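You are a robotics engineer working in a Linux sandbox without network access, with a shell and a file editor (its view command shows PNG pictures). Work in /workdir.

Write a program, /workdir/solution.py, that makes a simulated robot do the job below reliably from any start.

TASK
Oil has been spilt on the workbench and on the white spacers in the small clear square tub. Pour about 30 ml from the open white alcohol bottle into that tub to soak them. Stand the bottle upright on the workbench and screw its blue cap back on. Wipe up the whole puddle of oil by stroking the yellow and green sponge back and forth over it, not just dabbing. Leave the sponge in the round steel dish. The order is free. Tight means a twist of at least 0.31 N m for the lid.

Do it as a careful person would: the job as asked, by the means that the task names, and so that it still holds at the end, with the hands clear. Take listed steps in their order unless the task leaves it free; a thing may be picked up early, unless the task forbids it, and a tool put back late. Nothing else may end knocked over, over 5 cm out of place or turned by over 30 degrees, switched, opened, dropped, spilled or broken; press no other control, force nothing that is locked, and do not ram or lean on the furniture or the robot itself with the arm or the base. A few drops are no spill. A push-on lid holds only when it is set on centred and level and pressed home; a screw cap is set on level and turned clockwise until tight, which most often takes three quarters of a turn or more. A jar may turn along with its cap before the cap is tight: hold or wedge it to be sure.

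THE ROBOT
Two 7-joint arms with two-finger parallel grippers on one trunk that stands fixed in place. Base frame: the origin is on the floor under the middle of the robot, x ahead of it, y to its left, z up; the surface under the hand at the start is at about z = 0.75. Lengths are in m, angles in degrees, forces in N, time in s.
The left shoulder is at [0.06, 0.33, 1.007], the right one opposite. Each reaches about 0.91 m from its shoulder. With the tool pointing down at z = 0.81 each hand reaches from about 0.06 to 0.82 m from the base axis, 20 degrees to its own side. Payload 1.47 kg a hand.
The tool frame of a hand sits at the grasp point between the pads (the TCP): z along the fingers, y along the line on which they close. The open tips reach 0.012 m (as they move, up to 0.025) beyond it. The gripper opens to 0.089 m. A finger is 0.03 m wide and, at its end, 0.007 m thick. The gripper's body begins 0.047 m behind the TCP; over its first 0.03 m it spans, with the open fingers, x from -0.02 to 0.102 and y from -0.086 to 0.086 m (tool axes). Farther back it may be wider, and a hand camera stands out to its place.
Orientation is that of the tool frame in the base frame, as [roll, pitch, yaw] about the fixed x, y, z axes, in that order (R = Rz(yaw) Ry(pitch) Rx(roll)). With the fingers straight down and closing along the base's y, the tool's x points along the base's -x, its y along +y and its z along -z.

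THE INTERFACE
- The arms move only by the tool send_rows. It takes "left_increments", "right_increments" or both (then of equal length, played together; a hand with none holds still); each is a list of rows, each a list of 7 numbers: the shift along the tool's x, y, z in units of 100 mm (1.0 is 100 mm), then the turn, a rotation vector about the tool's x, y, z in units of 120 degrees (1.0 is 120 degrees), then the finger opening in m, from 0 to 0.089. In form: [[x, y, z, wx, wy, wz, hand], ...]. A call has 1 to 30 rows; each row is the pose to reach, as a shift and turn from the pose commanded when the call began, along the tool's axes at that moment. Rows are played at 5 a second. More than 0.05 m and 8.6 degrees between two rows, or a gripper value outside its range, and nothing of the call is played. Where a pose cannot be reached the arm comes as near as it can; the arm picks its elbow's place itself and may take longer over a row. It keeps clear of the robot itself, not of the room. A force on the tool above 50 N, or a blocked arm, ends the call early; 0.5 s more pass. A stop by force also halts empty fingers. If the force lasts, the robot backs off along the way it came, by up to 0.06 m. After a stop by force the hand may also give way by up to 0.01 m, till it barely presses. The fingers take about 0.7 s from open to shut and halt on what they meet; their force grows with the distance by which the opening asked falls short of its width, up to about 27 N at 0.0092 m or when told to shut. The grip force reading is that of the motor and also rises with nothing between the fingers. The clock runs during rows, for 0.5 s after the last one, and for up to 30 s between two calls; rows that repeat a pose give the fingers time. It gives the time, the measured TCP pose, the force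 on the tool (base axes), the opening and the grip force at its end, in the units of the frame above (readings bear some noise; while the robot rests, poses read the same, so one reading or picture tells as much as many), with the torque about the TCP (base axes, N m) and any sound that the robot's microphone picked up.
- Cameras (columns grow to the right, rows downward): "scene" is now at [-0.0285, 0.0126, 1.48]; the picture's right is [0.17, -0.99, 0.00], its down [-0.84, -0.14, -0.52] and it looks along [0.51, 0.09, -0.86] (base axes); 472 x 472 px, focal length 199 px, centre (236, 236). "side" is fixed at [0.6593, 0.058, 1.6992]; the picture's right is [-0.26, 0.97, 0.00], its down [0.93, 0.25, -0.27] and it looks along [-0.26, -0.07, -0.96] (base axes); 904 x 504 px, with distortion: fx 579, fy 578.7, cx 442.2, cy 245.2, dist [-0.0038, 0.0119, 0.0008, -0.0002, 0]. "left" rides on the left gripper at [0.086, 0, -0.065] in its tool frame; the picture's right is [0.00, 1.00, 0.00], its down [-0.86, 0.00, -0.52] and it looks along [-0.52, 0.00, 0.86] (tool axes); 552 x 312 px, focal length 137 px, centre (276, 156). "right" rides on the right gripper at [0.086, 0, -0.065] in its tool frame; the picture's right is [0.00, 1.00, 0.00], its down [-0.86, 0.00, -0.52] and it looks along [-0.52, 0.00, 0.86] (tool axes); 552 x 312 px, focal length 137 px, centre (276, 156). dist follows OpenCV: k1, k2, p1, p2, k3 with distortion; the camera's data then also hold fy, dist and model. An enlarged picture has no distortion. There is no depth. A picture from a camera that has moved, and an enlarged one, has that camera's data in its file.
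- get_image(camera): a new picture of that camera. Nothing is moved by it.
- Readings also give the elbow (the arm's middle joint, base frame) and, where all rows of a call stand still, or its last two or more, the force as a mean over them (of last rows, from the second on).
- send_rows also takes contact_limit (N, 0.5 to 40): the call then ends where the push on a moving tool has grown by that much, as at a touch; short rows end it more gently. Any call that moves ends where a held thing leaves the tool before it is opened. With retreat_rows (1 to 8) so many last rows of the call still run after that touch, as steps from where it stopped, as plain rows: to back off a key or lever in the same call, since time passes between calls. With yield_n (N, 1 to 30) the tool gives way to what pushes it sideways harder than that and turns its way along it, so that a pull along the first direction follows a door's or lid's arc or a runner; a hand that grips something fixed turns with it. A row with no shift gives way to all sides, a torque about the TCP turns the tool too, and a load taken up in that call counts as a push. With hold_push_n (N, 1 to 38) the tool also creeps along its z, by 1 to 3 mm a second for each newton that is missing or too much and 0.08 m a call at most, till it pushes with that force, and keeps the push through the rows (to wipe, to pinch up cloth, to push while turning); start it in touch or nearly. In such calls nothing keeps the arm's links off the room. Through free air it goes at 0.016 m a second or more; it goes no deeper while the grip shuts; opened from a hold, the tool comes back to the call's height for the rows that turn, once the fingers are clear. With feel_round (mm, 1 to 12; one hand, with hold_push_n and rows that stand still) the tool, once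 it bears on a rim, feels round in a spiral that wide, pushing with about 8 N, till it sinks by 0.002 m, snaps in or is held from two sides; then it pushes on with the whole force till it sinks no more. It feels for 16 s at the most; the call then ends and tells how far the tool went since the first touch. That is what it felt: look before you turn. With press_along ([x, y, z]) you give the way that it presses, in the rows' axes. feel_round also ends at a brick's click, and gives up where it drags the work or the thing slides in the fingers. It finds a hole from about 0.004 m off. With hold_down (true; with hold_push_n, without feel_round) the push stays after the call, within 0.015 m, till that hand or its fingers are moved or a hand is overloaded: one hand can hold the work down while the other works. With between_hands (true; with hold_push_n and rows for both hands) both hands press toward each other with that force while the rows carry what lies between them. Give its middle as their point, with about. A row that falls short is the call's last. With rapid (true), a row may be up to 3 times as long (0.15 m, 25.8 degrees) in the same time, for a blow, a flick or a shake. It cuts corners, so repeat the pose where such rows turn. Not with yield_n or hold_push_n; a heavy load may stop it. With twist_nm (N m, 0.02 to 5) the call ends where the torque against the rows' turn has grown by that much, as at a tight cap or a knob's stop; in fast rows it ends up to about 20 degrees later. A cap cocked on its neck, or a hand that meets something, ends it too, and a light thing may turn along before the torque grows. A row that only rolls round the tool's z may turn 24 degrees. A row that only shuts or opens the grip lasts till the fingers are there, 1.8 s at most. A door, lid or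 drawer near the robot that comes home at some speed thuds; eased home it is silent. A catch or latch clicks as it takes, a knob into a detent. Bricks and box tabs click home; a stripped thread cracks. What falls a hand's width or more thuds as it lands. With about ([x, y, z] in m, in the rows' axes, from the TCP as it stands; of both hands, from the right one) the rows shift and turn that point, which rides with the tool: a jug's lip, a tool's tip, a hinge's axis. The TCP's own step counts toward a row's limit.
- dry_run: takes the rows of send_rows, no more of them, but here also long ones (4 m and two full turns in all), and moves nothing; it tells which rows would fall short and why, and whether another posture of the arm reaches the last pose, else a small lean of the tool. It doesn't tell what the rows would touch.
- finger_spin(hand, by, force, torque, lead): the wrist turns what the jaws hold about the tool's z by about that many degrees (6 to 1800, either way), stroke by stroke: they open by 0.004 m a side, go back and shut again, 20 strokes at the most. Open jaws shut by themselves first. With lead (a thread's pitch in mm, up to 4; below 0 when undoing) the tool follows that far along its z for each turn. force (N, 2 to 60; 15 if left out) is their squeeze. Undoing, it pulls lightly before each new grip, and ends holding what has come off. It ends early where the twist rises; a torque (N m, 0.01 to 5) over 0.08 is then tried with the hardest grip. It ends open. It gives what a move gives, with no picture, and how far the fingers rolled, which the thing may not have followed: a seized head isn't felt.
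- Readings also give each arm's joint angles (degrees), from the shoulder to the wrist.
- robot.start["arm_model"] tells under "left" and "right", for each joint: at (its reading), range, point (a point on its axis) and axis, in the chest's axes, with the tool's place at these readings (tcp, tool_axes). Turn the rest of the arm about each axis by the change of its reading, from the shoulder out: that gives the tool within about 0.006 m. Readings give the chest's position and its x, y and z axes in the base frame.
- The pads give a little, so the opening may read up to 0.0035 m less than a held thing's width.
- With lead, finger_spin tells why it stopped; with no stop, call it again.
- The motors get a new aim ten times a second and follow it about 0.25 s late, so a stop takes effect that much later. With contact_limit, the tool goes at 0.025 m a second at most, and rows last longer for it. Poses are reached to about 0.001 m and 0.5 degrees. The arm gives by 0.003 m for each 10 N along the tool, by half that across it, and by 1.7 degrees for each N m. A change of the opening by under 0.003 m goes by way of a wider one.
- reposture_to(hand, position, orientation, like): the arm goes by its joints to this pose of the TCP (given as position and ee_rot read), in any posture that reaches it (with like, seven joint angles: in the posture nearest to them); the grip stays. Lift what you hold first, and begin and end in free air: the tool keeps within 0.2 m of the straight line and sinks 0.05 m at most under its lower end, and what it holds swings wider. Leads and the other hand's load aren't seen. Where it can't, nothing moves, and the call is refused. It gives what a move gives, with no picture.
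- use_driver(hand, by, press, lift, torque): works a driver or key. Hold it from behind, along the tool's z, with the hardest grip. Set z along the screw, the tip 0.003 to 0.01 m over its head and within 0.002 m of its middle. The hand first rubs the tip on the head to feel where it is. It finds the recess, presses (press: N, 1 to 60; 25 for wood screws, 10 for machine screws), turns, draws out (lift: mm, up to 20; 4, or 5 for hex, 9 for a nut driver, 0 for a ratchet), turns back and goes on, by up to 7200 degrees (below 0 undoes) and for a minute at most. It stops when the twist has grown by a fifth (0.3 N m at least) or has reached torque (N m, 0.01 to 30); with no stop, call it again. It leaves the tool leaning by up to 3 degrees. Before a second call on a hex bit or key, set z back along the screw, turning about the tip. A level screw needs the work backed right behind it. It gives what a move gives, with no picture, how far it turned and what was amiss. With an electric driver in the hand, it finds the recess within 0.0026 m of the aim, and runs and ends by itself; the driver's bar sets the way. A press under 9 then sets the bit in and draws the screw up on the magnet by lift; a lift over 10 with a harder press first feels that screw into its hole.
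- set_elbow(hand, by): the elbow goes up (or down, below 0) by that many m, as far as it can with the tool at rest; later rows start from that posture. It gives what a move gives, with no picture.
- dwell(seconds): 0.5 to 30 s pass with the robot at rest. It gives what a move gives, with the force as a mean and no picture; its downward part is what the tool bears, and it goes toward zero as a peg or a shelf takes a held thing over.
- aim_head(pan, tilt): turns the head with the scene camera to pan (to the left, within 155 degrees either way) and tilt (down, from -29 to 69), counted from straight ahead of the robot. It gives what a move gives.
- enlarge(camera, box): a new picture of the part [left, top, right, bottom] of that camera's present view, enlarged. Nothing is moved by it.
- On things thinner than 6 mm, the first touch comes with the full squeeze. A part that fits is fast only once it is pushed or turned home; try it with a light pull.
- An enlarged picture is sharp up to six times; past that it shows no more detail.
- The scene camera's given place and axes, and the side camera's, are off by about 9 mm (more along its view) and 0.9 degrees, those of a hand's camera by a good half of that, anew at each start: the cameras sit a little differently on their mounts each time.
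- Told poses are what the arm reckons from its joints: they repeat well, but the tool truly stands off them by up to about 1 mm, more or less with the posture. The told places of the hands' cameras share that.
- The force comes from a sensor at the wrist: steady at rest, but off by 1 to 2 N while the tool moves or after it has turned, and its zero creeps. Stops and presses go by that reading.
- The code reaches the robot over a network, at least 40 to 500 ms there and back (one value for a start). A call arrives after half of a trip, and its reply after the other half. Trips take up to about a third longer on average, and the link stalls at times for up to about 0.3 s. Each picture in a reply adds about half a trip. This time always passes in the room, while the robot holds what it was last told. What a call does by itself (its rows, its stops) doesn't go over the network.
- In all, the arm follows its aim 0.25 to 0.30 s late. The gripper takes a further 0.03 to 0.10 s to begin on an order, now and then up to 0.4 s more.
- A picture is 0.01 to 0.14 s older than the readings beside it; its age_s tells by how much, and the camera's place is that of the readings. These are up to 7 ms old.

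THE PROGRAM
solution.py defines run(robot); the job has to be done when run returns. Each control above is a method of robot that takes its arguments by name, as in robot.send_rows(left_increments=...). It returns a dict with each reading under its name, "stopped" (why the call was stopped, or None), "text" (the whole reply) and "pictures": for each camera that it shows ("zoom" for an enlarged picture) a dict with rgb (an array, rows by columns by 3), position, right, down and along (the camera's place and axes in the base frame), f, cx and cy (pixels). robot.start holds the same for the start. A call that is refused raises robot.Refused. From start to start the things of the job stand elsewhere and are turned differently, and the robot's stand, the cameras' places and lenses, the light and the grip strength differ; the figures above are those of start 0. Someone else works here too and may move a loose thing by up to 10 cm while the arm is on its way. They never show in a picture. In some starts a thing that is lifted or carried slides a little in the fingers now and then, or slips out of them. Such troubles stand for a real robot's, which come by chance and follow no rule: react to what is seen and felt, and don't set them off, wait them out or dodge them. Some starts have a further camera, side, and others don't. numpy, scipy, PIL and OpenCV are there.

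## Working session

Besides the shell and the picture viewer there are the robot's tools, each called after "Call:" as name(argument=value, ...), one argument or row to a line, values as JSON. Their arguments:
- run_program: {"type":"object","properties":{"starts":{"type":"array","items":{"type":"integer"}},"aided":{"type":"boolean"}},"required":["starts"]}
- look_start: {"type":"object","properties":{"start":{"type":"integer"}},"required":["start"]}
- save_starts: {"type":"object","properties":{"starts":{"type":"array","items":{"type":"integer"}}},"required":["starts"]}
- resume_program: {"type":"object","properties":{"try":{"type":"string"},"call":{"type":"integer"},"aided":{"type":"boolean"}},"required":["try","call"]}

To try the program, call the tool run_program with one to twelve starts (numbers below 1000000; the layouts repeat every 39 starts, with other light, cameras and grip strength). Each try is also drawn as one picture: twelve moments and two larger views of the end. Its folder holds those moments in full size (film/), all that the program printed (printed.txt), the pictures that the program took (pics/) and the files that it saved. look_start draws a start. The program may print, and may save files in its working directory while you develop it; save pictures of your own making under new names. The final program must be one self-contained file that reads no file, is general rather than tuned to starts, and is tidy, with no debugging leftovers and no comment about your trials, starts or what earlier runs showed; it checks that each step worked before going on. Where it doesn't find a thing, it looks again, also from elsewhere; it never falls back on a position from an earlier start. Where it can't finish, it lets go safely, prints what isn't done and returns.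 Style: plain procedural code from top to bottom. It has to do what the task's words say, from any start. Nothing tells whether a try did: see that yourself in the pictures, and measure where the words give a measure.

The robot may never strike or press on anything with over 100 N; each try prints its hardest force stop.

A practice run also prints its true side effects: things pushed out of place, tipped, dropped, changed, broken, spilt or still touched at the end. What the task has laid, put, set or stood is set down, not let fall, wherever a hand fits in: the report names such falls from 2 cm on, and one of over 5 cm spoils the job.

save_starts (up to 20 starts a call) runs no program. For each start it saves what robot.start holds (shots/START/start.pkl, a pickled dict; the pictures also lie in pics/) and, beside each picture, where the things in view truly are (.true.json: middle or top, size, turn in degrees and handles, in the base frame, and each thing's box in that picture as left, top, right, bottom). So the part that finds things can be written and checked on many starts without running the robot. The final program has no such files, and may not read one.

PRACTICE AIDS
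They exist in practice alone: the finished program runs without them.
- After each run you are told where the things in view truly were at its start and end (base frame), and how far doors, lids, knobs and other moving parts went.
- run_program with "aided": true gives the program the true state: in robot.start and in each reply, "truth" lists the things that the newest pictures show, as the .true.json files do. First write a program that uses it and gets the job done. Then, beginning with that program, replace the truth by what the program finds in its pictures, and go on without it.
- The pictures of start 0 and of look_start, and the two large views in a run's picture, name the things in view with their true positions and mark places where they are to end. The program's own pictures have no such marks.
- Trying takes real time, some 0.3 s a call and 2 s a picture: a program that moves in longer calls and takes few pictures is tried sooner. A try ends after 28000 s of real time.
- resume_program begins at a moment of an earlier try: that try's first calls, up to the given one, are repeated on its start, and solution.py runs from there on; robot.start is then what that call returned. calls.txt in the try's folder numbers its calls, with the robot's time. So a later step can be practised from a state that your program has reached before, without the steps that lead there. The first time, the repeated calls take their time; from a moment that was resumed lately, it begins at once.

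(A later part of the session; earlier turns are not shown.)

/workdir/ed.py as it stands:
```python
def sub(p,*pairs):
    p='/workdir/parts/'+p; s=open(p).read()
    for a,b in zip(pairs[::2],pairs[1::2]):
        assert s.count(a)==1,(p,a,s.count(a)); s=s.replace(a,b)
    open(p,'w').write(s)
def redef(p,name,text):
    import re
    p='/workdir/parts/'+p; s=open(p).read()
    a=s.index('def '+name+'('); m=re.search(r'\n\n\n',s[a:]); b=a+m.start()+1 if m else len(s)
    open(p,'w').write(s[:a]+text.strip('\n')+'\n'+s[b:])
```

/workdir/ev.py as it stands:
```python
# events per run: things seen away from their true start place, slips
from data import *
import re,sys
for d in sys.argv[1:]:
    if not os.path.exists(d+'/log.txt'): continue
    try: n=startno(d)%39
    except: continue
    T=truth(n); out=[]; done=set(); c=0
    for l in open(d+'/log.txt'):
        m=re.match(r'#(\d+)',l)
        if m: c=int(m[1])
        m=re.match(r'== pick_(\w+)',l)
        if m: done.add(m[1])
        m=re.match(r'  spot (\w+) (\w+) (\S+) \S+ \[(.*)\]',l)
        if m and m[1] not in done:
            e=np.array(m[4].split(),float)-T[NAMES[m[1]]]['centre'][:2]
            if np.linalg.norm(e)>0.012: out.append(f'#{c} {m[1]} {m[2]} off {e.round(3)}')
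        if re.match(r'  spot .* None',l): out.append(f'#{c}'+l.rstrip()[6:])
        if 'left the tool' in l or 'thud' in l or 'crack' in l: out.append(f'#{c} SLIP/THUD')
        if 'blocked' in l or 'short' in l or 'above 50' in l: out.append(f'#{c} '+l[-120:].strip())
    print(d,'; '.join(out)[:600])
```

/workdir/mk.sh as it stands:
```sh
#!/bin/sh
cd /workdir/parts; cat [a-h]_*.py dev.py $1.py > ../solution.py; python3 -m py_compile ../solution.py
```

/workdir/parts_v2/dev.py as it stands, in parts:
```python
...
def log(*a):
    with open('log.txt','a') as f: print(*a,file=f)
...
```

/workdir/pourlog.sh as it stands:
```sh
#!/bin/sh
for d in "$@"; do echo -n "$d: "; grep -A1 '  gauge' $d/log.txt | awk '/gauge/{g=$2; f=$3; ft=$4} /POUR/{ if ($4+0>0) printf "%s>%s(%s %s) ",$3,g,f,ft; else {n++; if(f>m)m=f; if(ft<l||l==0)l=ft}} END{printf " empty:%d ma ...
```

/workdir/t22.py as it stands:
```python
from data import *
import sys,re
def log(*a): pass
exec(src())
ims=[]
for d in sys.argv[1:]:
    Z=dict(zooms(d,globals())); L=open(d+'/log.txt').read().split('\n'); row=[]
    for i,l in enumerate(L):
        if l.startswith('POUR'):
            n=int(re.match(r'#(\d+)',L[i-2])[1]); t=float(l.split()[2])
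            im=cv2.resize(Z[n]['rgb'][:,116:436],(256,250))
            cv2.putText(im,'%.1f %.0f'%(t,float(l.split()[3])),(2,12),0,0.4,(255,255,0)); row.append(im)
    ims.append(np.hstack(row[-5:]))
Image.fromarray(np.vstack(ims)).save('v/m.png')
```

Call:
run_program(
  starts=[548,806,8,39037,2998,3116,3234,2880],
)

```text
start 548: the program ran to its end; ended at 419 s after 177 calls; force stops 0; side effects: none; picture: runs/040_start548/film.png
truly, at the start (base frame, m): alcohol bottle middle [0.63, 0.404, 0.824], turned -118.0 degrees; small tub middle [0.591, 0.52, 0.771], turned -88.0 degrees; workbench top [0.82, -0.05, 0.75], turned -90.0 degrees; sponge middle [0.504, -0.255, 0.766]; steel parts dish middle [0.663, -0.077, 0.765], turned 2.0 degrees; lid middle [0.51, 0.14, 0.758], turned -90.0 degrees; bench scale tare button middle [0.724, 0.18, 0.769], slid to -0.0 (shut 0.0, open 0.002)
truly, at the end (base frame, m): alcohol bottle middle [0.533, 0.26, 0.824], turned -126.0 degrees; small tub middle [0.591, 0.52, 0.771], turned -88.0 degrees; workbench top [0.82, -0.05, 0.75], turned -90.0 degrees; sponge middle [0.666, -0.077, 0.778]; steel parts dish middle [0.664, -0.078, 0.765], turned 2.0 degrees; lid middle [0.533, 0.26, 0.894], turned -112.0 degrees; bench scale tare button middle [0.724, 0.18, 0.769], slid to -0.0 (shut 0.0, open 0.002); checker button middle [0.732, 0.372, 0.768], slid to -0.0 (shut 0.0, open 0.002); rotary tool switch middle [0.766, -0.393, 0.79], slid to 0.0 (shut 0.0, open 0.01); green motor driver board middle [0.8, -0.205, 0.775], turned -90.0 degrees; sprung jaw of the board holder middle [0.8, -0.243, 0.769], slid to 0.0038 (shut 0.0, open 0.014); nylon spacer middle [0.579, 0.508, 0.76], turned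 -88.0 degrees; pack checker middle [0.766, 0.372, 0.769], turned -90.0 degrees; board holder middle [0.8, -0.205, 0.763], turned -90.0 degrees; bench scale middle [0.81, 0.235, 0.759], turned -90.0 degrees; rotary tool middle [0.765, -0.423, 0.767], turned -90.0 degrees
truly, parts that move: bench scale tare button slides from 0 (shut) to 2 (open) mm: -0 at the start, -0 to -0 on the way, -0 at the end; rotary tool switch slides from 0 (shut) to 10 (open) mm: 0 at the start, 0 to 0 on the way, 0 at the end; sprung jaw of the board holder slides from 0 (shut) to 14 (open) mm: 3.8 at the start, 3.8 to 3.8 on the way, 3.8 at the end; sanding drum turns from 0 (shut) to 360 (open) degrees: -0 at the start, -0 to -0 on the way, -0 at the end; checker button slides from 0 (shut) to 2 (open) mm: -0 at the start, -0 to -0 on the way, -0 at the end; charger switch slides from 0 (shut) to 10 (open) mm: 0 at the start, 0 to 0 on the way, 0 at the end; top drawer unit drawer slides from 0 (shut) to 455 (open) mm: 0 at the start, 0 to 0 on the way, 0 at the end; heat dial turns from 0 (shut) to 180 (open) degrees: 0 at the start, 0 to 0 on the way, 0 at the end

start 806: the program ran to its end; ended at 422 s after 181 calls; force stops 0; side effects: none; picture: runs/040_start806/film.png
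truly, at the start (base frame, m): alcohol bottle middle [0.536, 0.165, 0.824], turned -79.0 degrees; small tub middle [0.666, 0.325, 0.771], turned 61.0 degrees; workbench top [0.87, -0.15, 0.75], turned -90.0 degrees; sponge middle [0.611, -0.27, 0.766]; steel parts dish middle [0.738, -0.143, 0.765], turned -158.0 degrees; lid middle [0.56, 0.04, 0.758], turned -90.0 degrees; nylon spacer middle [0.671, 0.309, 0.76], turned 61.0 degrees; nylon spacer middle [0.664, 0.326, 0.76], turned 61.0 degrees; nylon spacer middle [0.682, 0.33, 0.76], turned 61.0 degrees
truly, at the end (base frame, m): alcohol bottle middle [0.571, 0.19, 0.824], turned -72.0 degrees; small tub middle [0.666, 0.325, 0.771], turned 61.0 degrees; workbench top [0.87, -0.15, 0.75], turned -90.0 degrees; sponge middle [0.74, -0.144, 0.778]; steel parts dish middle [0.739, -0.144, 0.765], turned -159.0 degrees; lid middle [0.571, 0.19, 0.894], turned 102.0 degrees; nylon spacer middle [0.671, 0.309, 0.76], turned 61.0 degrees; nylon spacer middle [0.663, 0.326, 0.76], turned 61.0 degrees; nylon spacer middle [0.683, 0.33, 0.76], turned 61.0 degrees; checker button middle [0.782, 0.272, 0.768], slid to -0.0 (shut 0.0, open 0.002); bench scale tare button middle [0.774, 0.08, 0.769], slid to -0.0 (shut 0.0, open 0.002); pack checker middle [0.816, 0.272, 0.769], turned -90.0 degrees
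truly, parts that move: sprung jaw of the board holder slides from 0 (shut) to 14 (open) mm: 3.8 at the start, 3.8 to 3.8 on the way, 3.8 at the end; rotary tool switch slides from 0 (shut) to 10 (open) mm: 0 at the start, 0 to 0 on the way, 0 at the end; checker button slides from 0 (shut) to 2 (open) mm: -0 at the start, -0 to -0 on the way, -0 at the end; bench scale tare button slides from 0 (shut) to 2 (open) mm: -0 at the start, -0 to -0 on the way, -0 at the end; charger switch slides from 0 (shut) to 10 (open) mm: 0 at the start, 0 to 0 on the way, 0 at the end; top drawer unit drawer slides from 0 (shut) to 455 (open) mm: 0 at the start, 0 to 0 on the way, 0 at the end; heat dial turns from 0 (shut) to 180 (open) degrees: 0 at the start, 0 to 0 on the way, 0 at the end; brass wool slides from 0 (shut) to 10 (open) mm: -0 at the start, -0 to -0 on the way, -0 at the end

start 8: the program ran to its end; ended at 461 s after 170 calls; force stops 0; side effects: none; picture: runs/040_start8/film.png
truly, at the start (base frame, m): alcohol bottle middle [0.599, 0.165, 0.824], turned 93.0 degrees; small tub middle [0.626, 0.328, 0.771], turned 62.0 degrees; workbench top [0.82, -0.15, 0.75], turned -90.0 degrees; sponge middle [0.58, -0.303, 0.766]; steel parts dish middle [0.671, -0.162, 0.765], turned 37.0 degrees; lid middle [0.51, 0.04, 0.758], turned -90.0 degrees
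truly, at the end (base frame, m): alcohol bottle middle [0.536, 0.213, 0.824], turned 97.0 degrees; small tub middle [0.626, 0.328, 0.771], turned 62.0 degrees; workbench top [0.82, -0.15, 0.75], turned -90.0 degrees; sponge middle [0.673, -0.161, 0.778]; steel parts dish middle [0.672, -0.162, 0.765], turned 37.0 degrees; lid middle [0.536, 0.213, 0.894], turned 32.0 degrees; nylon spacer middle [0.631, 0.312, 0.76], turned 62.0 degrees; nylon spacer middle [0.624, 0.329, 0.76], turned 62.0 degrees; nylon spacer middle [0.643, 0.334, 0.76], turned 62.0 degrees; checker button middle [0.732, 0.272, 0.768], slid to -0.0 (shut 0.0, open 0.002); bench scale tare button middle [0.724, 0.08, 0.769], slid to -0.0 (shut 0.0, open 0.002); pack checker middle [0.766, 0.272, 0.769], turned -90.0 degrees; green motor driver board middle [0.8, -0.305, 0.775], turned -90.0 degrees; charger switch middle [0.792, 0.363, 0.772], slid to 0.0 (shut 0.0, open 0.01); sprung jaw of the board holder middle [0.8, -0.343, 0.769], slid to 0.0038 (shut 0.0, open 0.014); board holder middle [0.8, -0.305, 0.763], turned -90.0 degrees
truly, parts that move: sprung jaw of the board holder slides from 0 (shut) to 14 (open) mm: 3.8 at the start, 3.8 to 3.8 on the way, 3.8 at the end; rotary tool switch slides from 0 (shut) to 10 (open) mm: 0 at the start, 0 to 0 on the way, 0 at the end; bench scale tare button slides from 0 (shut) to 2 (open) mm: -0 at the start, -0 to -0 on the way, -0 at the end; checker button slides from 0 (shut) to 2 (open) mm: -0 at the start, -0 to -0 on the way, -0 at the end; charger switch slides from 0 (shut) to 10 (open) mm: 0 at the start, 0 to 0 on the way, 0 at the end; top drawer unit drawer slides from 0 (shut) to 455 (open) mm: 0 at the start, 0 to 0 on the way, 0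 at the end; heat dial turns from 0 (shut) to 180 (open) degrees: 0 at the start, 0 to 0 on the way, 0 at the end; brass wool slides from 0 (shut) to 10 (open) mm: -0 at the start, -0 to -0 on the way, -0 at the end

start 39037: the program ran to its end; ended at 375 s after 167 calls; force stops 0; side effects: none; picture: runs/040_start39037/film.png
truly, at the start (base frame, m): alcohol bottle middle [0.63, 0.1, 0.824], turned -90.0 degrees; small tub middle [0.63, 0.22, 0.771], turned -90.0 degrees; workbench top [0.87, -0.15, 0.75], turned -90.0 degrees; sponge middle [0.61, -0.2, 0.766]; steel parts dish middle [0.74, -0.17, 0.765], turned -90.0 degrees; nylon spacer middle [0.618, 0.232, 0.76], turned -90.0 degrees; nylon spacer middle [0.618, 0.208, 0.76], turned -90.0 degrees; nylon spacer middle [0.632, 0.22, 0.76], turned -90.0 degrees; lid middle [0.56, 0.04, 0.758], turned -90.0 degrees
truly, at the end (base frame, m): alcohol bottle middle [0.558, 0.322, 0.824], turned -65.0 degrees; small tub middle [0.63, 0.22, 0.771], turned -90.0 degrees; workbench top [0.87, -0.15, 0.75], turned -90.0 degrees; sponge middle [0.741, -0.168, 0.78]; steel parts dish middle [0.74, -0.169, 0.765], turned -90.0 degrees; lid middle [0.558, 0.322, 0.894], turned 43.0 degrees; nylon spacer middle [0.618, 0.232, 0.76], turned -90.0 degrees; nylon spacer middle [0.618, 0.208, 0.76], turned -90.0 degrees; nylon spacer middle [0.632, 0.22, 0.76], turned -90.0 degrees; checker button middle [0.782, 0.272, 0.768], slid to -0.0 (shut 0.0, open 0.002); wire offcut middle [0.785, -0.31, 0.751], turned -69.0 degrees; bench scale tare button middle [0.774, 0.08, 0.769], slid to -0.0 (shut 0.0, open 0.002); pack checker middle [0.816, 0.272, 0.769], turned -90.0 degrees
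truly, parts that move: sprung jaw of the board holder slides from 0 (shut) to 14 (open) mm: 3.8 at the start, 3.8 to 3.8 on the way, 3.8 at the end; rotary tool switch slides from 0 (shut) to 10 (open) mm: 0 at the start, 0 to 0 on the way, 0 at the end; checker button slides from 0 (shut) to 2 (open) mm: -0 at the start, -0 to -0 on the way, -0 at the end; bench scale tare button slides from 0 (shut) to 2 (open) mm: -0 at the start, -0 to -0 on the way, -0 at the end; charger switch slides from 0 (shut) to 10 (open) mm: 0 at the start, 0 to 0 on the way, 0 at the end; top drawer unit drawer slides from 0 (shut) to 455 (open) mm: 0 at the start, 0 to 0 on the way, 0 at the end

start 2998: the program ran to its end; ended at 398 s after 174 calls; force stops 0; side effects: none; picture: runs/040_start2998/film.png
truly, at the start (base frame, m): alcohol bottle middle [0.489, 0.332, 0.824], turned 144.0 degrees; small tub middle [0.444, 0.431, 0.771], turned -111.0 degrees; workbench top [0.77, -0.1, 0.75], turned -90.0 degrees; sponge middle [0.482, -0.293, 0.766]; steel parts dish middle [0.616, 0.022, 0.765], turned 178.0 degrees; nylon spacer middle [0.446, 0.43, 0.76], turned -111.0 degrees; nylon spacer middle [0.437, 0.446, 0.76], turned -111.0 degrees; nylon spacer middle [0.429, 0.424, 0.76], turned -111.0 degrees; lid middle [0.46, 0.09, 0.758], turned -90.0 degrees; checker button middle [0.682, 0.322, 0.768], slid to -0.0 (shut 0.0, open 0.002); charger switch middle [0.742, 0.413, 0.772], slid to 0.0 (shut 0.0, open 0.01); pack checker middle [0.716, 0.322, 0.769], turned -90.0 degrees; pack charger plug middle [0.81, 0.608, 0.87], turned 0.0 degrees; pack charger middle [0.761, 0.45, 0.769], turned -90.0 degrees; pack charger cord middle [0.797, 0.572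, 0.776]
truly, at the end (base frame, m): alcohol bottle middle [0.535, 0.213, 0.824], turned 121.0 degrees; small tub middle [0.444, 0.431, 0.771], turned -111.0 degrees; workbench top [0.77, -0.1, 0.75], turned -90.0 degrees; sponge middle [0.617, 0.02, 0.782]; steel parts dish middle [0.617, 0.021, 0.765], turned 178.0 degrees; lid middle [0.535, 0.213, 0.894], turned 31.0 degrees; checker button middle [0.682, 0.322, 0.768], slid to -0.0 (shut 0.0, open 0.002); bench scale tare button middle [0.674, 0.13, 0.769], slid to -0.0 (shut 0.0, open 0.002); green motor driver board middle [0.75, -0.255, 0.775], turned -90.0 degrees; pack checker middle [0.716, 0.322, 0.769], turned -90.0 degrees; nylon spacer middle [0.446, 0.43, 0.76], turned -111.0 degrees; nylon spacer middle [0.429, 0.424, 0.76], turned -111.0 degrees; sprung jaw of the board holder middle [0.75, -0.293, 0.769], slid to 0.0038 (shut 0.0, open 0.014); nylon spacer middle [0.437, 0.446, 0.76], turned -111.0 degrees; board holder middle [0.75, -0.255, 0.763], turned -90.0 degrees; bench scale middle [0.76, 0.185, 0.759], turned -90.0 degrees
truly, parts that move: checker button slides from 0 (shut) to 2 (open) mm: -0 at the start, -0 to -0 on the way, -0 at the end; charger switch slides from 0 (shut) to 10 (open) mm: 0 at the start, 0 to 0 on the way, 0 at the end; sprung jaw of the board holder slides from 0 (shut) to 14 (open) mm: 3.8 at the start, 3.8 to 3.8 on the way, 3.8 at the end; rotary tool switch slides from 0 (shut) to 10 (open) mm: 0 at the start, 0 to 0 on the way, 0 at the end; bench scale tare button slides from 0 (shut) to 2 (open) mm: -0 at the start, -0 to -0 on the way, -0 at the end; top drawer unit drawer slides from 0 (shut) to 455 (open) mm: 0 at the start, 0 to 0 on the way, 0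 at the end; heat dial turns from 0 (shut) to 180 (open) degrees: 0 at the start, 0 to 0 on the way, 0 at the end

start 3116: the program ran to its end; ended at 410 s after 165 calls; force stops 0; side effects: none; picture: runs/040_start3116/film.png
truly, at the start (base frame, m): alcohol bottle middle [0.464, 0.188, 0.824], turned 36.0 degrees; small tub middle [0.44, 0.357, 0.771], turned -161.0 degrees; workbench top [0.67, -0.1, 0.75], turned -90.0 degrees; sponge middle [0.362, -0.25, 0.766]; steel parts dish middle [0.492, -0.267, 0.765], turned 12.0 degrees; green motor driver board middle [0.65, -0.255, 0.775], turned -90.0 degrees; lid middle [0.36, 0.09, 0.758], turned -90.0 degrees; board holder middle [0.65, -0.255, 0.763], turned -90.0 degrees; sprung jaw of the board holder middle [0.65, -0.293, 0.769], slid to 0.0038 (shut 0.0, open 0.014); iron cord middle [0.667, -0.01, 0.757]; nylon spacer middle [0.425, 0.364, 0.76], turned -161.0 degrees; nylon spacer middle [0.447, 0.372, 0.76], turned -161.0 degrees; soldering iron middle [0.771, -0.12, 0.792], turned -90.0 degrees; bench scale tare button middle [0.574, 0.13, 0.769], slid to -0.0 (shut 0.0, open 0.002); checker button middle [0.582, 0.322, 0.768], slid to -0.0 (shut 0.0, open 0.002); iron stand middle [0.76, -0.12, 0.779], turned -90.0 degrees
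truly, at the end (base frame, m): alcohol bottle middle [0.486, 0.236, 0.824], turned 45.0 degrees; small tub middle [0.44, 0.357, 0.771], turned -161.0 degrees; workbench top [0.67, -0.1, 0.75], turned -90.0 degrees; sponge middle [0.494, -0.266, 0.778]; steel parts dish middle [0.492, -0.266, 0.765], turned 13.0 degrees; lid middle [0.486, 0.236, 0.894], turned 37.0 degrees; checker button middle [0.582, 0.322, 0.768], slid to -0.0 (shut 0.0, open 0.002); green motor driver board middle [0.65, -0.255, 0.775], turned -90.0 degrees; bench scale tare button middle [0.574, 0.13, 0.769], slid to -0.0 (shut 0.0, open 0.002); wire offcut middle [0.585, -0.26, 0.751], turned -69.0 degrees; sprung jaw of the board holder middle [0.65, -0.293, 0.769], slid to 0.0038 (shut 0.0, open 0.014); pack checker middle [0.616, 0.322, 0.769], turned -90.0 degrees; board holder middle [0.65, -0.255, 0.763], turned -90.0 degrees; wire offcut middle [0.614, -0.176, 0.751], turned -33.0 degrees; bench scale middle [0.66, 0.185, 0.759], turned -90.0 degrees; nylon spacer middle [0.425, 0.364, 0.76], turned -161.0 degrees
truly, parts that move: sprung jaw of the board holder slides from 0 (shut) to 14 (open) mm: 3.8 at the start, 3.8 to 3.8 on the way, 3.8 at the end; bench scale tare button slides from 0 (shut) to 2 (open) mm: -0 at the start, -0 to -0 on the way, -0 at the end; checker button slides from 0 (shut) to 2 (open) mm: -0 at the start, -0 to -0 on the way, -0 at the end; rotary tool switch slides from 0 (shut) to 10 (open) mm: 0 at the start, 0 to 0 on the way, 0 at the end; charger switch slides from 0 (shut) to 10 (open) mm: 0 at the start, 0 to 0 on the way, 0 at the end

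start 3234: the program ran to its end; ended at 577 s after 234 calls; force stops 0; side effects: none; picture: runs/040_start3234/film.png
truly, at the start (base frame, m): alcohol bottle middle [0.48, 0.05, 0.824], turned -90.0 degrees; small tub middle [0.48, 0.17, 0.771], turned -90.0 degrees; workbench top [0.72, -0.2, 0.75], turned -90.0 degrees; sponge middle [0.46, -0.25, 0.766]; steel parts dish middle [0.59, -0.22, 0.765], turned -90.0 degrees; nylon spacer middle [0.468, 0.182, 0.76], turned -90.0 degrees; nylon spacer middle [0.468, 0.158, 0.76], turned -90.0 degrees; nylon spacer middle [0.482, 0.17, 0.76], turned -90.0 degrees; lid middle [0.41, -0.01, 0.758], turned -90.0 degrees; checker button middle [0.632, 0.222, 0.768], slid to -0.0 (shut 0.0, open 0.002); bench scale tare button middle [0.624, 0.03, 0.769], slid to -0.0 (shut 0.0, open 0.002); pack checker middle [0.666, 0.222, 0.769], turned -90.0 degrees; bench scale middle [0.71, 0.085, 0.759], turned -90.0 degrees
truly, at the end (base frame, m): alcohol bottle middle [0.534, 0.333, 0.824], turned -55.0 degrees; small tub middle [0.48, 0.17, 0.771], turned -90.0 degrees; workbench top [0.72, -0.2, 0.75], turned -90.0 degrees; sponge middle [0.591, -0.22, 0.778]; steel parts dish middle [0.59, -0.221, 0.765], turned -90.0 degrees; lid middle [0.534, 0.333, 0.894], turned 53.0 degrees; checker button middle [0.632, 0.222, 0.768], slid to -0.0 (shut 0.0, open 0.002); nylon spacer middle [0.468, 0.182, 0.76], turned -90.0 degrees; nylon spacer middle [0.482, 0.17, 0.76], turned -90.0 degrees; nylon spacer middle [0.468, 0.158, 0.76], turned -90.0 degrees; pack checker middle [0.666, 0.222, 0.769], turned -90.0 degrees; charger switch middle [0.692, 0.313, 0.772], slid to 0.0 (shut 0.0, open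 0.01); wire offcut middle [0.664, -0.276, 0.751], turned -33.0 degrees; wire offcut middle [0.635, -0.36, 0.751], turned -69.0 degrees; green motor driver board middle [0.7, -0.355, 0.775], turned -90.0 degrees; board holder middle [0.7, -0.355, 0.763], turned -90.0 degrees
truly, parts that move: checker button slides from 0 (shut) to 2 (open) mm: -0 at the start, -0 to -0 on the way, -0 at the end; bench scale tare button slides from 0 (shut) to 2 (open) mm: -0 at the start, -0 to -0 on the way, -0 at the end; sprung jaw of the board holder slides from 0 (shut) to 14 (open) mm: 3.8 at the start, 3.8 to 3.8 on the way, 3.8 at the end; charger switch slides from 0 (shut) to 10 (open) mm: 0 at the start, 0 to 0 on the way, 0 at the end; top drawer unit drawer slides from 0 (shut) to 455 (open) mm: 0 at the start, 0 to 0 on the way, 0 at the end

start 2880: the program ran to its end; ended at 402 s after 178 calls; force stops 0; side effects: none; picture: runs/040_start2880/film.png
truly, at the start (base frame, m): alcohol bottle middle [0.477, 0.264, 0.824], turned -165.0 degrees; small tub middle [0.625, 0.391, 0.771], turned 20.0 degrees; workbench top [0.82, -0.2, 0.75], turned -90.0 degrees; sponge middle [0.497, -0.408, 0.766]; steel parts dish middle [0.641, -0.349, 0.765], turned 179.0 degrees; lid middle [0.51, -0.01, 0.758], turned -90.0 degrees; bench scale tare button middle [0.724, 0.03, 0.769], slid to -0.0 (shut 0.0, open 0.002)
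truly, at the end (base frame, m): alcohol bottle middle [0.533, 0.211, 0.824], turned -179.0 degrees; small tub middle [0.625, 0.391, 0.771], turned 20.0 degrees; workbench top [0.82, -0.2, 0.75], turned -90.0 degrees; sponge middle [0.643, -0.35, 0.779]; steel parts dish middle [0.641, -0.35, 0.765], turned 179.0 degrees; lid middle [0.533, 0.211, 0.894], turned 33.0 degrees; checker button middle [0.732, 0.222, 0.768], slid to -0.0 (shut 0.0, open 0.002); pack checker middle [0.766, 0.222, 0.769], turned -90.0 degrees; wire offcut middle [0.764, -0.276, 0.751], turned -33.0 degrees; wire offcut middle [0.735, -0.36, 0.751], turned -69.0 degrees; charger switch middle [0.792, 0.313, 0.772], slid to 0.0 (shut 0.0, open 0.01); bench scale tare button middle [0.724, 0.03, 0.769], slid to -0.0 (shut 0.0, open 0.002); green motor driver board middle [0.8, -0.355, 0.775], turned -90.0 degrees
truly, parts that move: bench scale tare button slides from 0 (shut) to 2 (open) mm: -0 at the start, -0 to -0 on the way, -0 at the end; sprung jaw of the board holder slides from 0 (shut) to 14 (open) mm: 3.8 at the start, 3.8 to 3.8 on the way, 3.8 at the end; checker button slides from 0 (shut) to 2 (open) mm: -0 at the start, -0 to -0 on the way, -0 at the end; charger switch slides from 0 (shut) to 10 (open) mm: 0 at the start, 0 to 0 on the way, 0 at the end; top drawer unit drawer slides from 0 (shut) to 455 (open) mm: 0 at the start, 0 to 0 on the way, 0 at the end; sanding drum turns from 0 (shut) to 360 (open) degrees: -0 at the start, -0 to -0 on the way, -0 at the end
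```

```bash
cd /workdir; ./pourlog.sh runs/040_*; python3 ev.py runs/040_*; for d in runs/040_*; do echo $d; cat $d/printed.txt; grep -E 'MOUTH|^== (pick_bottle|pour|stand)' $d/log.txt | sed -E 's/  MOUTH //; s/ +/ /g; s/\[ /[/; s/\. / /g; s/ ?\.?\]/]/' | tr '\n' ' '; echo; grep -E 'TWIST|INDISH' $d/log.txt | tr '\n' ' '; echo; done
```

```text
runs/040_start2880: 85.6>18.8(0.059 0.147) 86.8>29.2(0.061 0.148)  empty:8 max 0.007 foot 0.127
runs/040_start2998: 88.0>13.6(0.054 0.150) 89.2>21.9(0.057 0.150) 90.2>35.2(0.058 0.150)  empty:10 max 0.009 foot 0.123
runs/040_start3116: 85.6>20.2(0.064 0.143) 86.8>27.8(0.060 0.145)  empty:8 max 0.014 foot 0.129
runs/040_start3234: 88.0>15.7(0.057 0.144) 89.2>26.1(0.065 0.143) 89.3>31.7(0.059 0.147)  empty:19 max 0.012 foot 0.126
runs/040_start39037: 85.6>18.4(0.059 0.143) 86.8>28.2(0.064 0.142)  empty:8 max 0.013 foot 0.127
runs/040_start548: 85.6>20.2(0.038 0.147) 86.8>30.6(0.042 0.146)  empty:8 max 0.013 foot 0.126
runs/040_start8: 85.6>17.4(0.058 0.138) 86.8>27.5(0.057 0.143) 86.6>32.0(0.058 0.142)  empty:8 max 0.010 foot 0.124
runs/040_start806: 89.2>19.8(0.057 0.125) 90.4>29.6(0.061 0.129)  empty:11 max 0.015 foot 0.116
runs/040_start2880 
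runs/040_start2998 
runs/040_start3116 #15 tub right off [ 0.206 -0.627]
runs/040_start3234 
runs/040_start39037 
runs/040_start548 
runs/040_start8 
runs/040_start806 
runs/040_start2880
0.37/0.24 [-0.5 0 4] 0.35/0.22 [-1.5 -0.5 -20] 0.38/0.24 [0 0 5.5] 0.35/0.20 [-0.5 0 5.5] == pick_bottle -> None 0.34/0.18 [-1 0 5.5] 0.34/0.19 [-1 -0.5 5.5] 0.36/0.17 [-1 0 5.5] 0.37/0.18 [-1 0 5.5] 0.37/0.17 [-1 0 5.5] 0.36/0.18 [-1 0 5.5] 0.36/0.17 [-1 0 5.5] 0.36/0.17 [-1 -0.5 5.5] 0.36/0.17 [-1 0 5.5] 0.37/0.16 [-1 0 5.5] 0.37/0.16 [-1 0 5.5] == pour -> 29.240399999999987 == stand_bottle -> None 
TWIST 0.53 turns 0.72 INDISH 0.69 1.00 
runs/040_start2998
0.37/0.25 [1 0 4] 0.37/0.24 [0.5 -0.5 5.5] == pick_bottle -> None 0.37/0.17 [-2.5 0 5.5] 0.38/0.17 [-2.5 0 5.5] 0.37/0.15 [-2.5 0 5.5] 0.36/0.15 [-2.5 0 5.5] 0.38/0.15 [-2.5 0 5.5] 0.37/0.15 [-3 0 5.5] 0.38/0.15 [-2.5 0 5.5] 0.37/0.15 [-2.5 0 5.5] 0.38/0.15 [-3 0 5.5] 0.37/0.16 [-3 0 5.5] 0.37/0.16 [-3.5 0 5.5] 0.37/0.16 [-3 -0.5 5.5] 0.37/0.16 [-3.5 0 5.5] 0.37/0.17 [-3 0 5.5] == pour -> 35.15809999999999 == stand_bottle -> None 
TWIST 0.48 turns 0.72 INDISH 0.56 1.00 
runs/040_start3116
0.43/0.28 [-0.5 0.5 4] 0.40/0.25 [0 0.5 4] == pick_bottle -> None 0.38/0.18 [-0.5 0.5 4] 0.39/0.20 [-0.5 0.5 4] 0.40/0.21 [-1 0.5 4] 0.40/0.21 [-1 0.5 4] 0.40/0.21 [-0.5 0 4] 0.40/0.22 [-1 0.5 4] 0.39/0.21 [-1 0 4] 0.40/0.21 [-0.5 0.5 4] 0.39/0.21 [-1 0.5 4] 0.40/0.21 [-0.5 0 4] 0.40/0.22 [-0.5 0.5 4] == pour -> 27.847999999999985 == stand_bottle -> None 
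TWIST 0.52 turns 0.72 INDISH 0.63 1.00 
runs/040_start3234
0.42/0.27 [0.5 -1 5.5] 0.40/0.24 [0 -1 5.5] == pick_bottle -> None 0.38/0.21 [-0.5 -1.5 5.5] 0.39/0.21 [0 -1 5.5] 0.40/0.19 [-7 0 4] 0.39/0.19 [-7 -0.5 4] 0.39/0.19 [-7 -0.5 4] 0.40/0.20 [-7 -0.5 4] 0.39/0.21 [-7 -0.5 4] 0.40/0.21 [-7 -1 4] 0.40/0.21 [-6.5 -0.5 4] 0.39/0.20 [-7 -0.5 4] 0.39/0.20 [-12 -0.5 1] 0.38/0.18 [-12 0 2.5] == pour -> None == stand_bottle -> None 0.37/0.25 [-1 -1 5.5] 0.36/0.25 [-5.5 -1 1] == pick_bottle -> None 0.39/0.19 [-5 -1.5 1] 0.40/0.20 [-5.5 -0.5 1] 0.39/0.19 [-5.5 -0.5 1] 0.39/0.21 [-5.5 -0.5 1] 0.39/0.20 [-5.5 -0.5 1] 0.39/0.21 [-5.5 -0.5 1] 0.40/0.21 [-5.5 -0.5 1] 0.39/0.18 [-5.5 -0.5 -0.5] 0.40/0.19 [-5.5 -0.5 -0.5] 0.39/0.18 [-5.5 -1 -0.5] 0.39/0.20 [-5.5 -0.5 1] 0.38/0.19 [-5.5 -0.5 -0.5] 0.39/0.19 [-5.5 -0.5 -0.5] 0.38/0.20 [-5 -0.5 -0.5] == pour -> 31.677099999999996 == stand_bottle -> None 
TWIST 0.52 turns 0.72 INDISH 0.75 1.00 
runs/040_start39037
0.45/0.28 [0 0.5 4] 0.42/0.25 [0 0 4] == pick_bottle -> None 0.40/0.15 [0 0 4] 0.40/0.15 [-0.5 0.5 4] 0.41/0.15 [-1 0.5 4] 0.40/0.15 [-0.5 0.5 4] 0.40/0.15 [-1 0.5 4] 0.40/0.15 [-1 0.5 4] 0.40/0.15 [-1 0.5 4] 0.40/0.15 [-1 0.5 4] 0.39/0.16 [-1 0.5 4] 0.40/0.17 [-1 0.5 4] 0.40/0.17 [-1 0.5 4] == pour -> 28.196099999999994 == stand_bottle -> None 
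TWIST 0.48 turns 0.72 INDISH 0.72 1.00 
runs/040_start548
0.41/0.28 [0 0 5.5] 0.36/0.27 [0 0 -11] 0.40/0.28 [-0.5 1 5.5] 0.36/0.23 [-0.5 1 5.5] == pick_bottle -> None 0.36/0.19 [-1 1.5 5.5] 0.37/0.19 [-1 0.5 5.5] 0.38/0.18 [-1.5 1 5.5] 0.37/0.19 [-1.5 1 5.5] 0.38/0.18 [-1.5 0.5 5.5] 0.37/0.19 [-1.5 0.5 7] 0.38/0.20 [-1.5 0.5 7] 0.38/0.19 [-1.5 0.5 5.5] 0.37/0.18 [-1 1 5.5] 0.38/0.19 [-1.5 1 5.5] 0.38/0.17 [0 -0.5 5.5] == pour -> 30.632799999999992 == stand_bottle -> None 
TWIST 0.48 turns 0.72 INDISH 0.62 1.00 
runs/040_start8
0.42/0.28 [0.5 0.5 4] 0.40/0.25 [0 0 4] == pick_bottle -> None 0.38/0.21 [0 0.5 5.5] 0.38/0.20 [-0.5 0.5 4] 0.40/0.19 [-0.5 0.5 5.5] 0.39/0.20 [-0.5 0.5 4] 0.38/0.19 [0 0.5 4] 0.38/0.19 [0 0.5 4] 0.37/0.19 [-0.5 0.5 4] 0.38/0.19 [-0.5 0.5 4] 0.39/0.20 [-0.5 0 5.5] 0.38/0.19 [-0.5 0.5 4] 0.37/0.19 [-0.5 0.5 4] 0.38/0.20 [-0.5 0.5 4] == pour -> 32.0252 == stand_bottle -> None 
TWIST 0.52 turns 0.72 INDISH 0.64 1.00 
runs/040_start806
0.43/0.25 [-0.5 -1 4] 0.38/0.20 [-1 -1 2.5] == pick_bottle -> None 0.38/0.13 [-0.5 -0.5 2.5] 0.40/0.20 [-3 -1 2.5] 0.41/0.22 [-3 -1 2.5] 0.42/0.22 [-3.5 -1 2.5] 0.36/0.22 [-5 -1 2.5] 0.36/0.23 [-5 -1 2.5] 0.36/0.23 [-5 -1.5 2.5] 0.36/0.23 [-4.5 -1 2.5] 0.36/0.23 [-5 -0.5 2.5] 0.35/0.23 [-4.5 -0.5 2.5] 0.36/0.21 [-5 -1 2.5] 0.34/0.21 [-4.5 -0.5 1] 0.36/0.22 [-4.5 -1 2.5] 0.36/0.23 [-4.5 -1 2.5] == pour -> 29.588499999999986 == stand_bottle -> None 
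TWIST 0.51 turns 0.71 INDISH 0.65 1.00 
```

```bash
cd /workdir; python3 t22.py runs/040_*
```

```text
Traceback (most recent call last):
  File "/workdir/t22.py", line 12, in <module>
    cv2.putText(im,'%.1f %.0f'%(t,float(l.split()[3])),(2,12),0,0.4,(255,255,0)); row.append(im)
                                  ~~~~~^^^^^^^^^^^^^^
ValueError: could not convert string to float: 'None'
```

View /workdir/v/m.png

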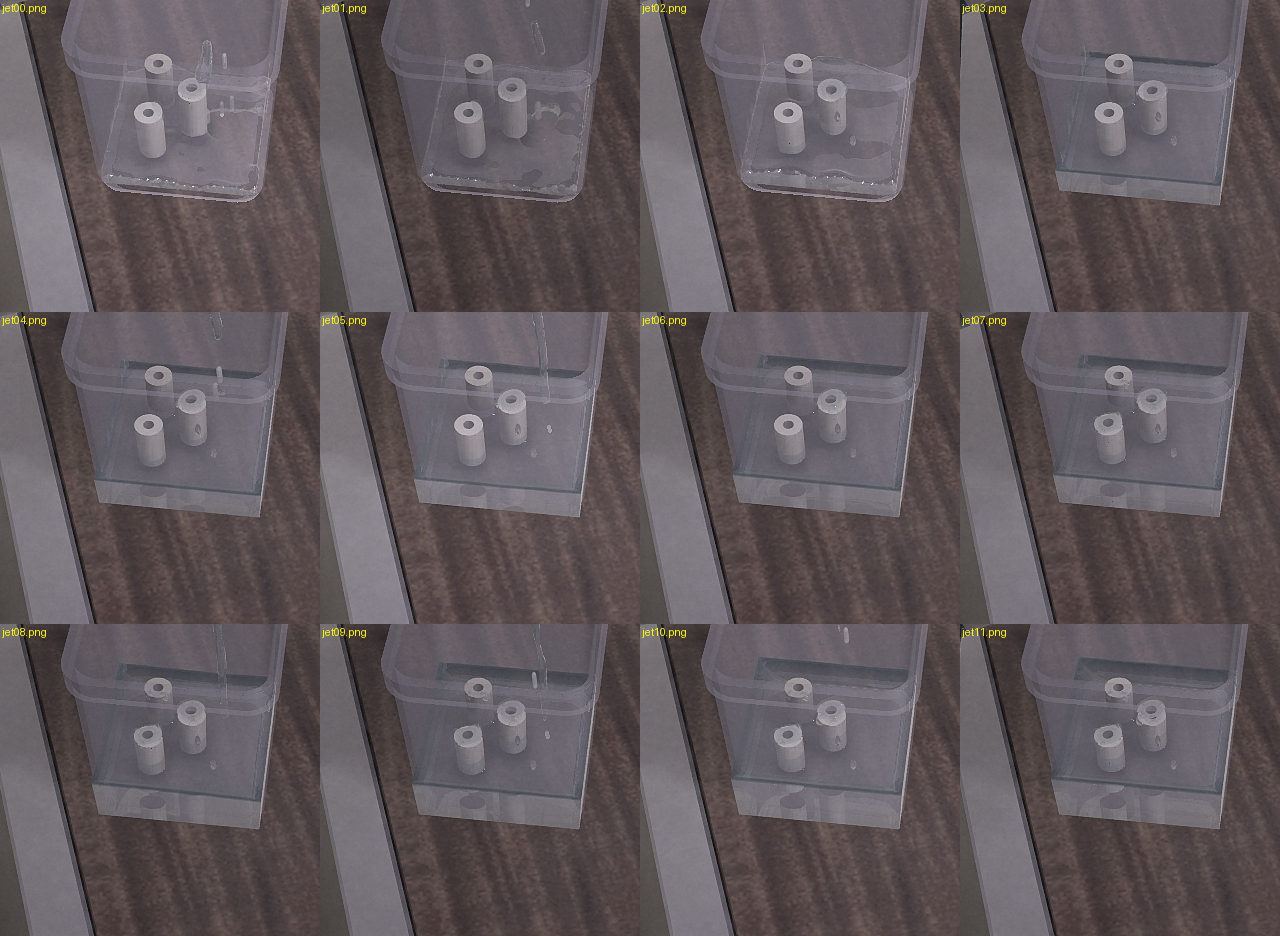

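```bash
cd /workdir; sed -i "s/if l.startswith('POUR'):/if l.startswith('POUR') and 'None' not in l:/; s/(256,250)/(200,195)/; s/row\[-5:\]/row[-4:]/" t22.py; sed -i "s/Image.fromarray(np.vstack(ims))/ims+=[ims[0]*0]*(len(ims)%2)\nImage.fromarray(np.hstack([np.vstack(ims[0::2]),np.vstack(ims[1::2])]))/" t22.py; python3 t22.py runs/040_*; grep -n "spot tub" runs/040_start3116/log.txt
```

```text
25:  spot tub scene 0.25 0.53 [0.4399 0.3579] 20
26:  spot tub left 0.25 0.58 [0.4388 0.358 ] 20
27:  spot tub right 0.25 0.39 [ 0.6464 -0.2702] 0
56:  spot tub left 0.02 0.53 [0.439 0.358] 20
60:  spot tub left 0.02 0.54 [0.4394 0.358 ] 20
```

View /workdir/v/m.png

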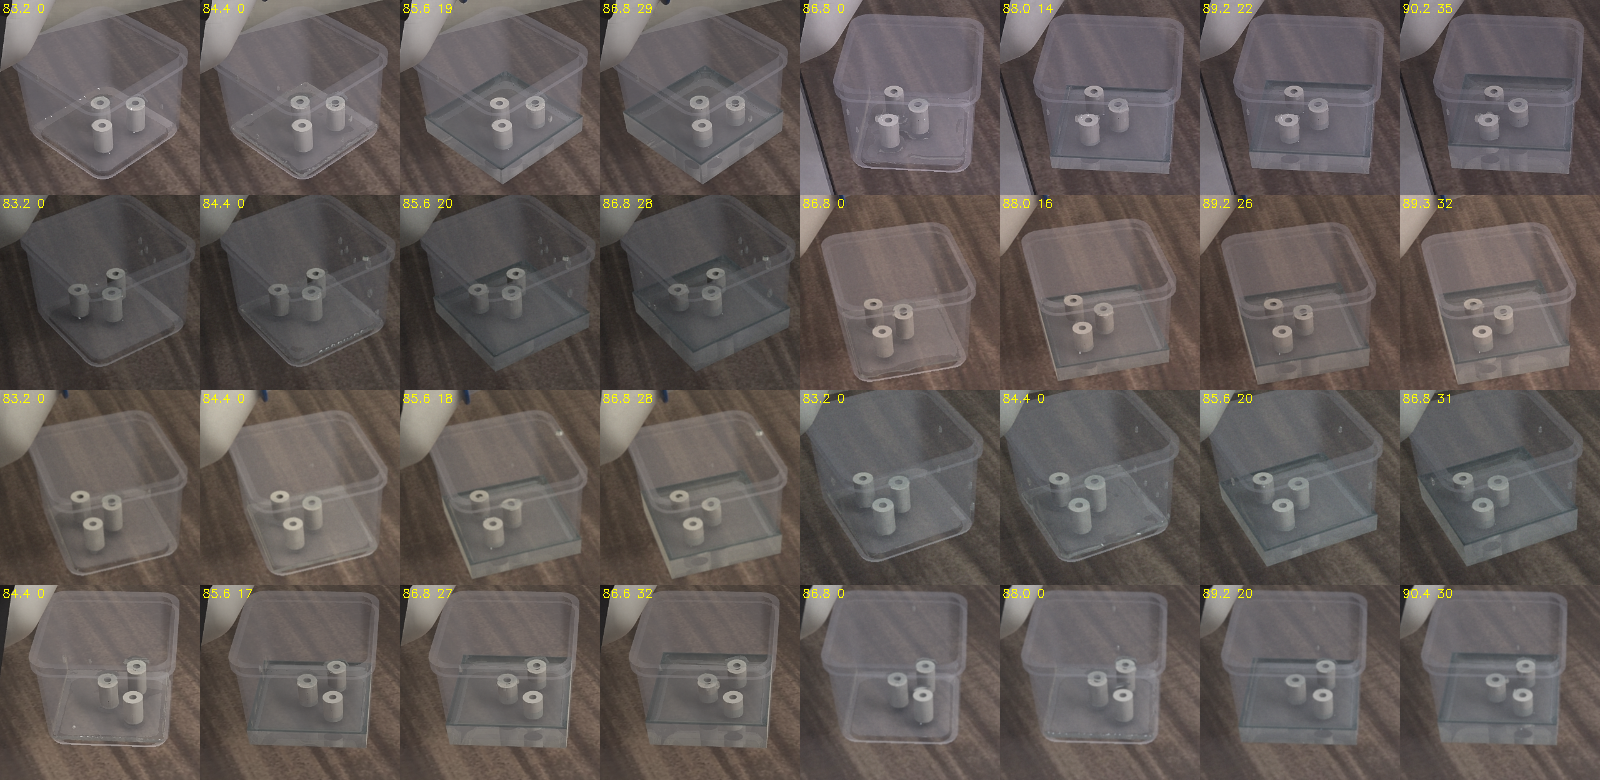

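```bash
cd /workdir; cat > t25.py <<'EOF'
import glob,re,numpy as np
rows=[];firsts=[];ends=[]
for d in sorted(glob.glob('runs/0[234]*_start*')):
    try: L=[l.split() for l in open(d+'/log.txt') if l.startswith('POUR tilt')]
    except: continue
    try: S=[(float(l[2]),float(l[3])) for l in L if l[3]!='None']
    except: continue
    if len(S)<5 or S[0][0]!=76: continue
    P=[(t,a) for t,a in S if a>0]
    if not P: continue
    firsts.append(P[0][1]); ends.append(P[-1][1])
    for k in range(1,len(P)):
        rows.append((P[k][0]-P[k-1][0], P[k-1][1]-P[k-2][1] if k>1 else np.nan, P[k][1]-P[k-1][1],P[k-1][1], P[k-1][0]-P[k-2][0] if k>1 else 1.2))
R=np.array(rows); np.set_printoptions(precision=1,suppress=True,linewidth=200)
print(np.sort(firsts)); print(np.sort(ends))
R=R[np.argsort(R[:,0])]
print(R.T[[0,2,3]])
A=np.c_[np.ones(len(R)),R[:,0]]; c=np.linalg.lstsq(A,R[:,2],rcond=None)[0]; print(c,np.std(R[:,2]-A@c))
EOF
python3 t25.py
```

```text
[12.5 13.2 13.6 13.9 14.3 15.3 15.3 15.7 15.7 15.7 16.  16.4 16.7 16.7 17.1 17.1 17.4 17.4 17.8 17.8 17.8 18.4 18.4 18.8 18.8 18.8 18.8 19.1 19.1 19.1 19.5 19.5 19.5 19.5 19.8 19.8 19.8 19.8 19.8
 19.8 20.2 20.2 20.2 20.2 20.2 20.2 20.9 20.9 20.9 21.2 21.2 21.6 22.6 22.6 26.8 29.6]
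[27.8 27.8 27.9 28.2 28.2 28.4 28.5 28.5 28.5 28.9 28.9 29.2 29.2 29.2 29.2 29.2 29.2 29.6 29.6 29.6 29.6 29.9 29.9 29.9 29.9 29.9 30.3 30.6 30.6 30.6 30.6 30.6 30.6 30.6 30.6 30.6 30.6 30.6 30.6
 31.  31.  31.  31.  31.3 31.7 31.7 31.7 32.  32.  32.  32.  32.  32.  32.4 34.1 35.2]
[[-0.2 -0.2 -0.2 -0.2 -0.2 -0.1 -0.1 -0.1 -0.1 -0.1  0.   0.1  0.1  0.1  0.1  0.2  0.2  0.3  0.3  0.5  0.8  0.8  0.8  1.   1.   1.   1.   1.1  1.1  1.1  1.2  1.2  1.2  1.2  1.2  1.2  1.2  1.2  1.2
   1.2  1.2  1.2  1.2  1.2  1.2  1.2  1.2  1.2  1.2  1.2  1.2  1.2  1.2  1.2  1.2  1.2  1.2  1.2  1.2  1.2  1.2  1.2  1.2  1.2  1.2  1.2  1.2  1.2  1.2  1.2  1.2  1.2  1.2  1.2  1.2  1.2  1.2  1.2
   1.2  1.2]
 [ 4.9  4.2  3.5  4.9  4.5  4.9  5.2  1.1  7.3  3.5  5.9  4.9  5.6  5.6  4.5  3.8  5.9  5.6  2.1  7.   8.   5.8  8.7  9.4  7.   7.3 13.2  9.7  9.7  0.   9.7  0.3 11.1  9.7  9.4  9.1 11.1  9.4 12.2
  12.5  9.7 12.5  8.4 11.1  0.   8.7  9.1  9.4  3.1  8.4 10.1 10.1 11.8  7.7  9.4 11.8 10.8 10.8  9.7 10.1 11.1 11.1 10.4 10.8 11.5 11.5  8.4 11.5  9.4  4.2  9.1 11.1  8.4 10.4 10.4  7.7  9.7 10.4
  10.1  9.7]
 [27.2 27.5 27.5 27.2 27.5 27.2 26.8 26.8 26.8 27.2 26.5 25.8 26.1 26.1 26.1 25.8 25.4 25.1 26.8 23.7 22.6 22.6 22.3 21.2 21.6 21.2 21.9 20.9 20.9 20.9 13.9 20.9 19.5 12.5 15.7 20.2 15.7 19.8 17.8
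  19.5 19.5 13.2 20.2 18.4 20.9 21.2 16.7 17.1 19.5 18.8 17.4 18.8 19.1 20.2 19.8 15.3 19.8 19.1 16.4 20.2 19.8 18.8 16.7 19.1 15.3 16.  19.8 17.8 17.8 22.6 17.1 14.3 13.6 18.8 15.7 20.2 18.4 20.2
  17.4 19.8]]
[4.7 3.9] 2.471038479039512
```

```bash
cd /workdir; python3 -c "
from ed import *
sub('e_pour.py','GRASP_HEIGHT + 0.03), speed=0.08','GRASP_HEIGHT + 0.04), speed=0.08')"; ./mk.sh fullm
```

```text
(no output)
```

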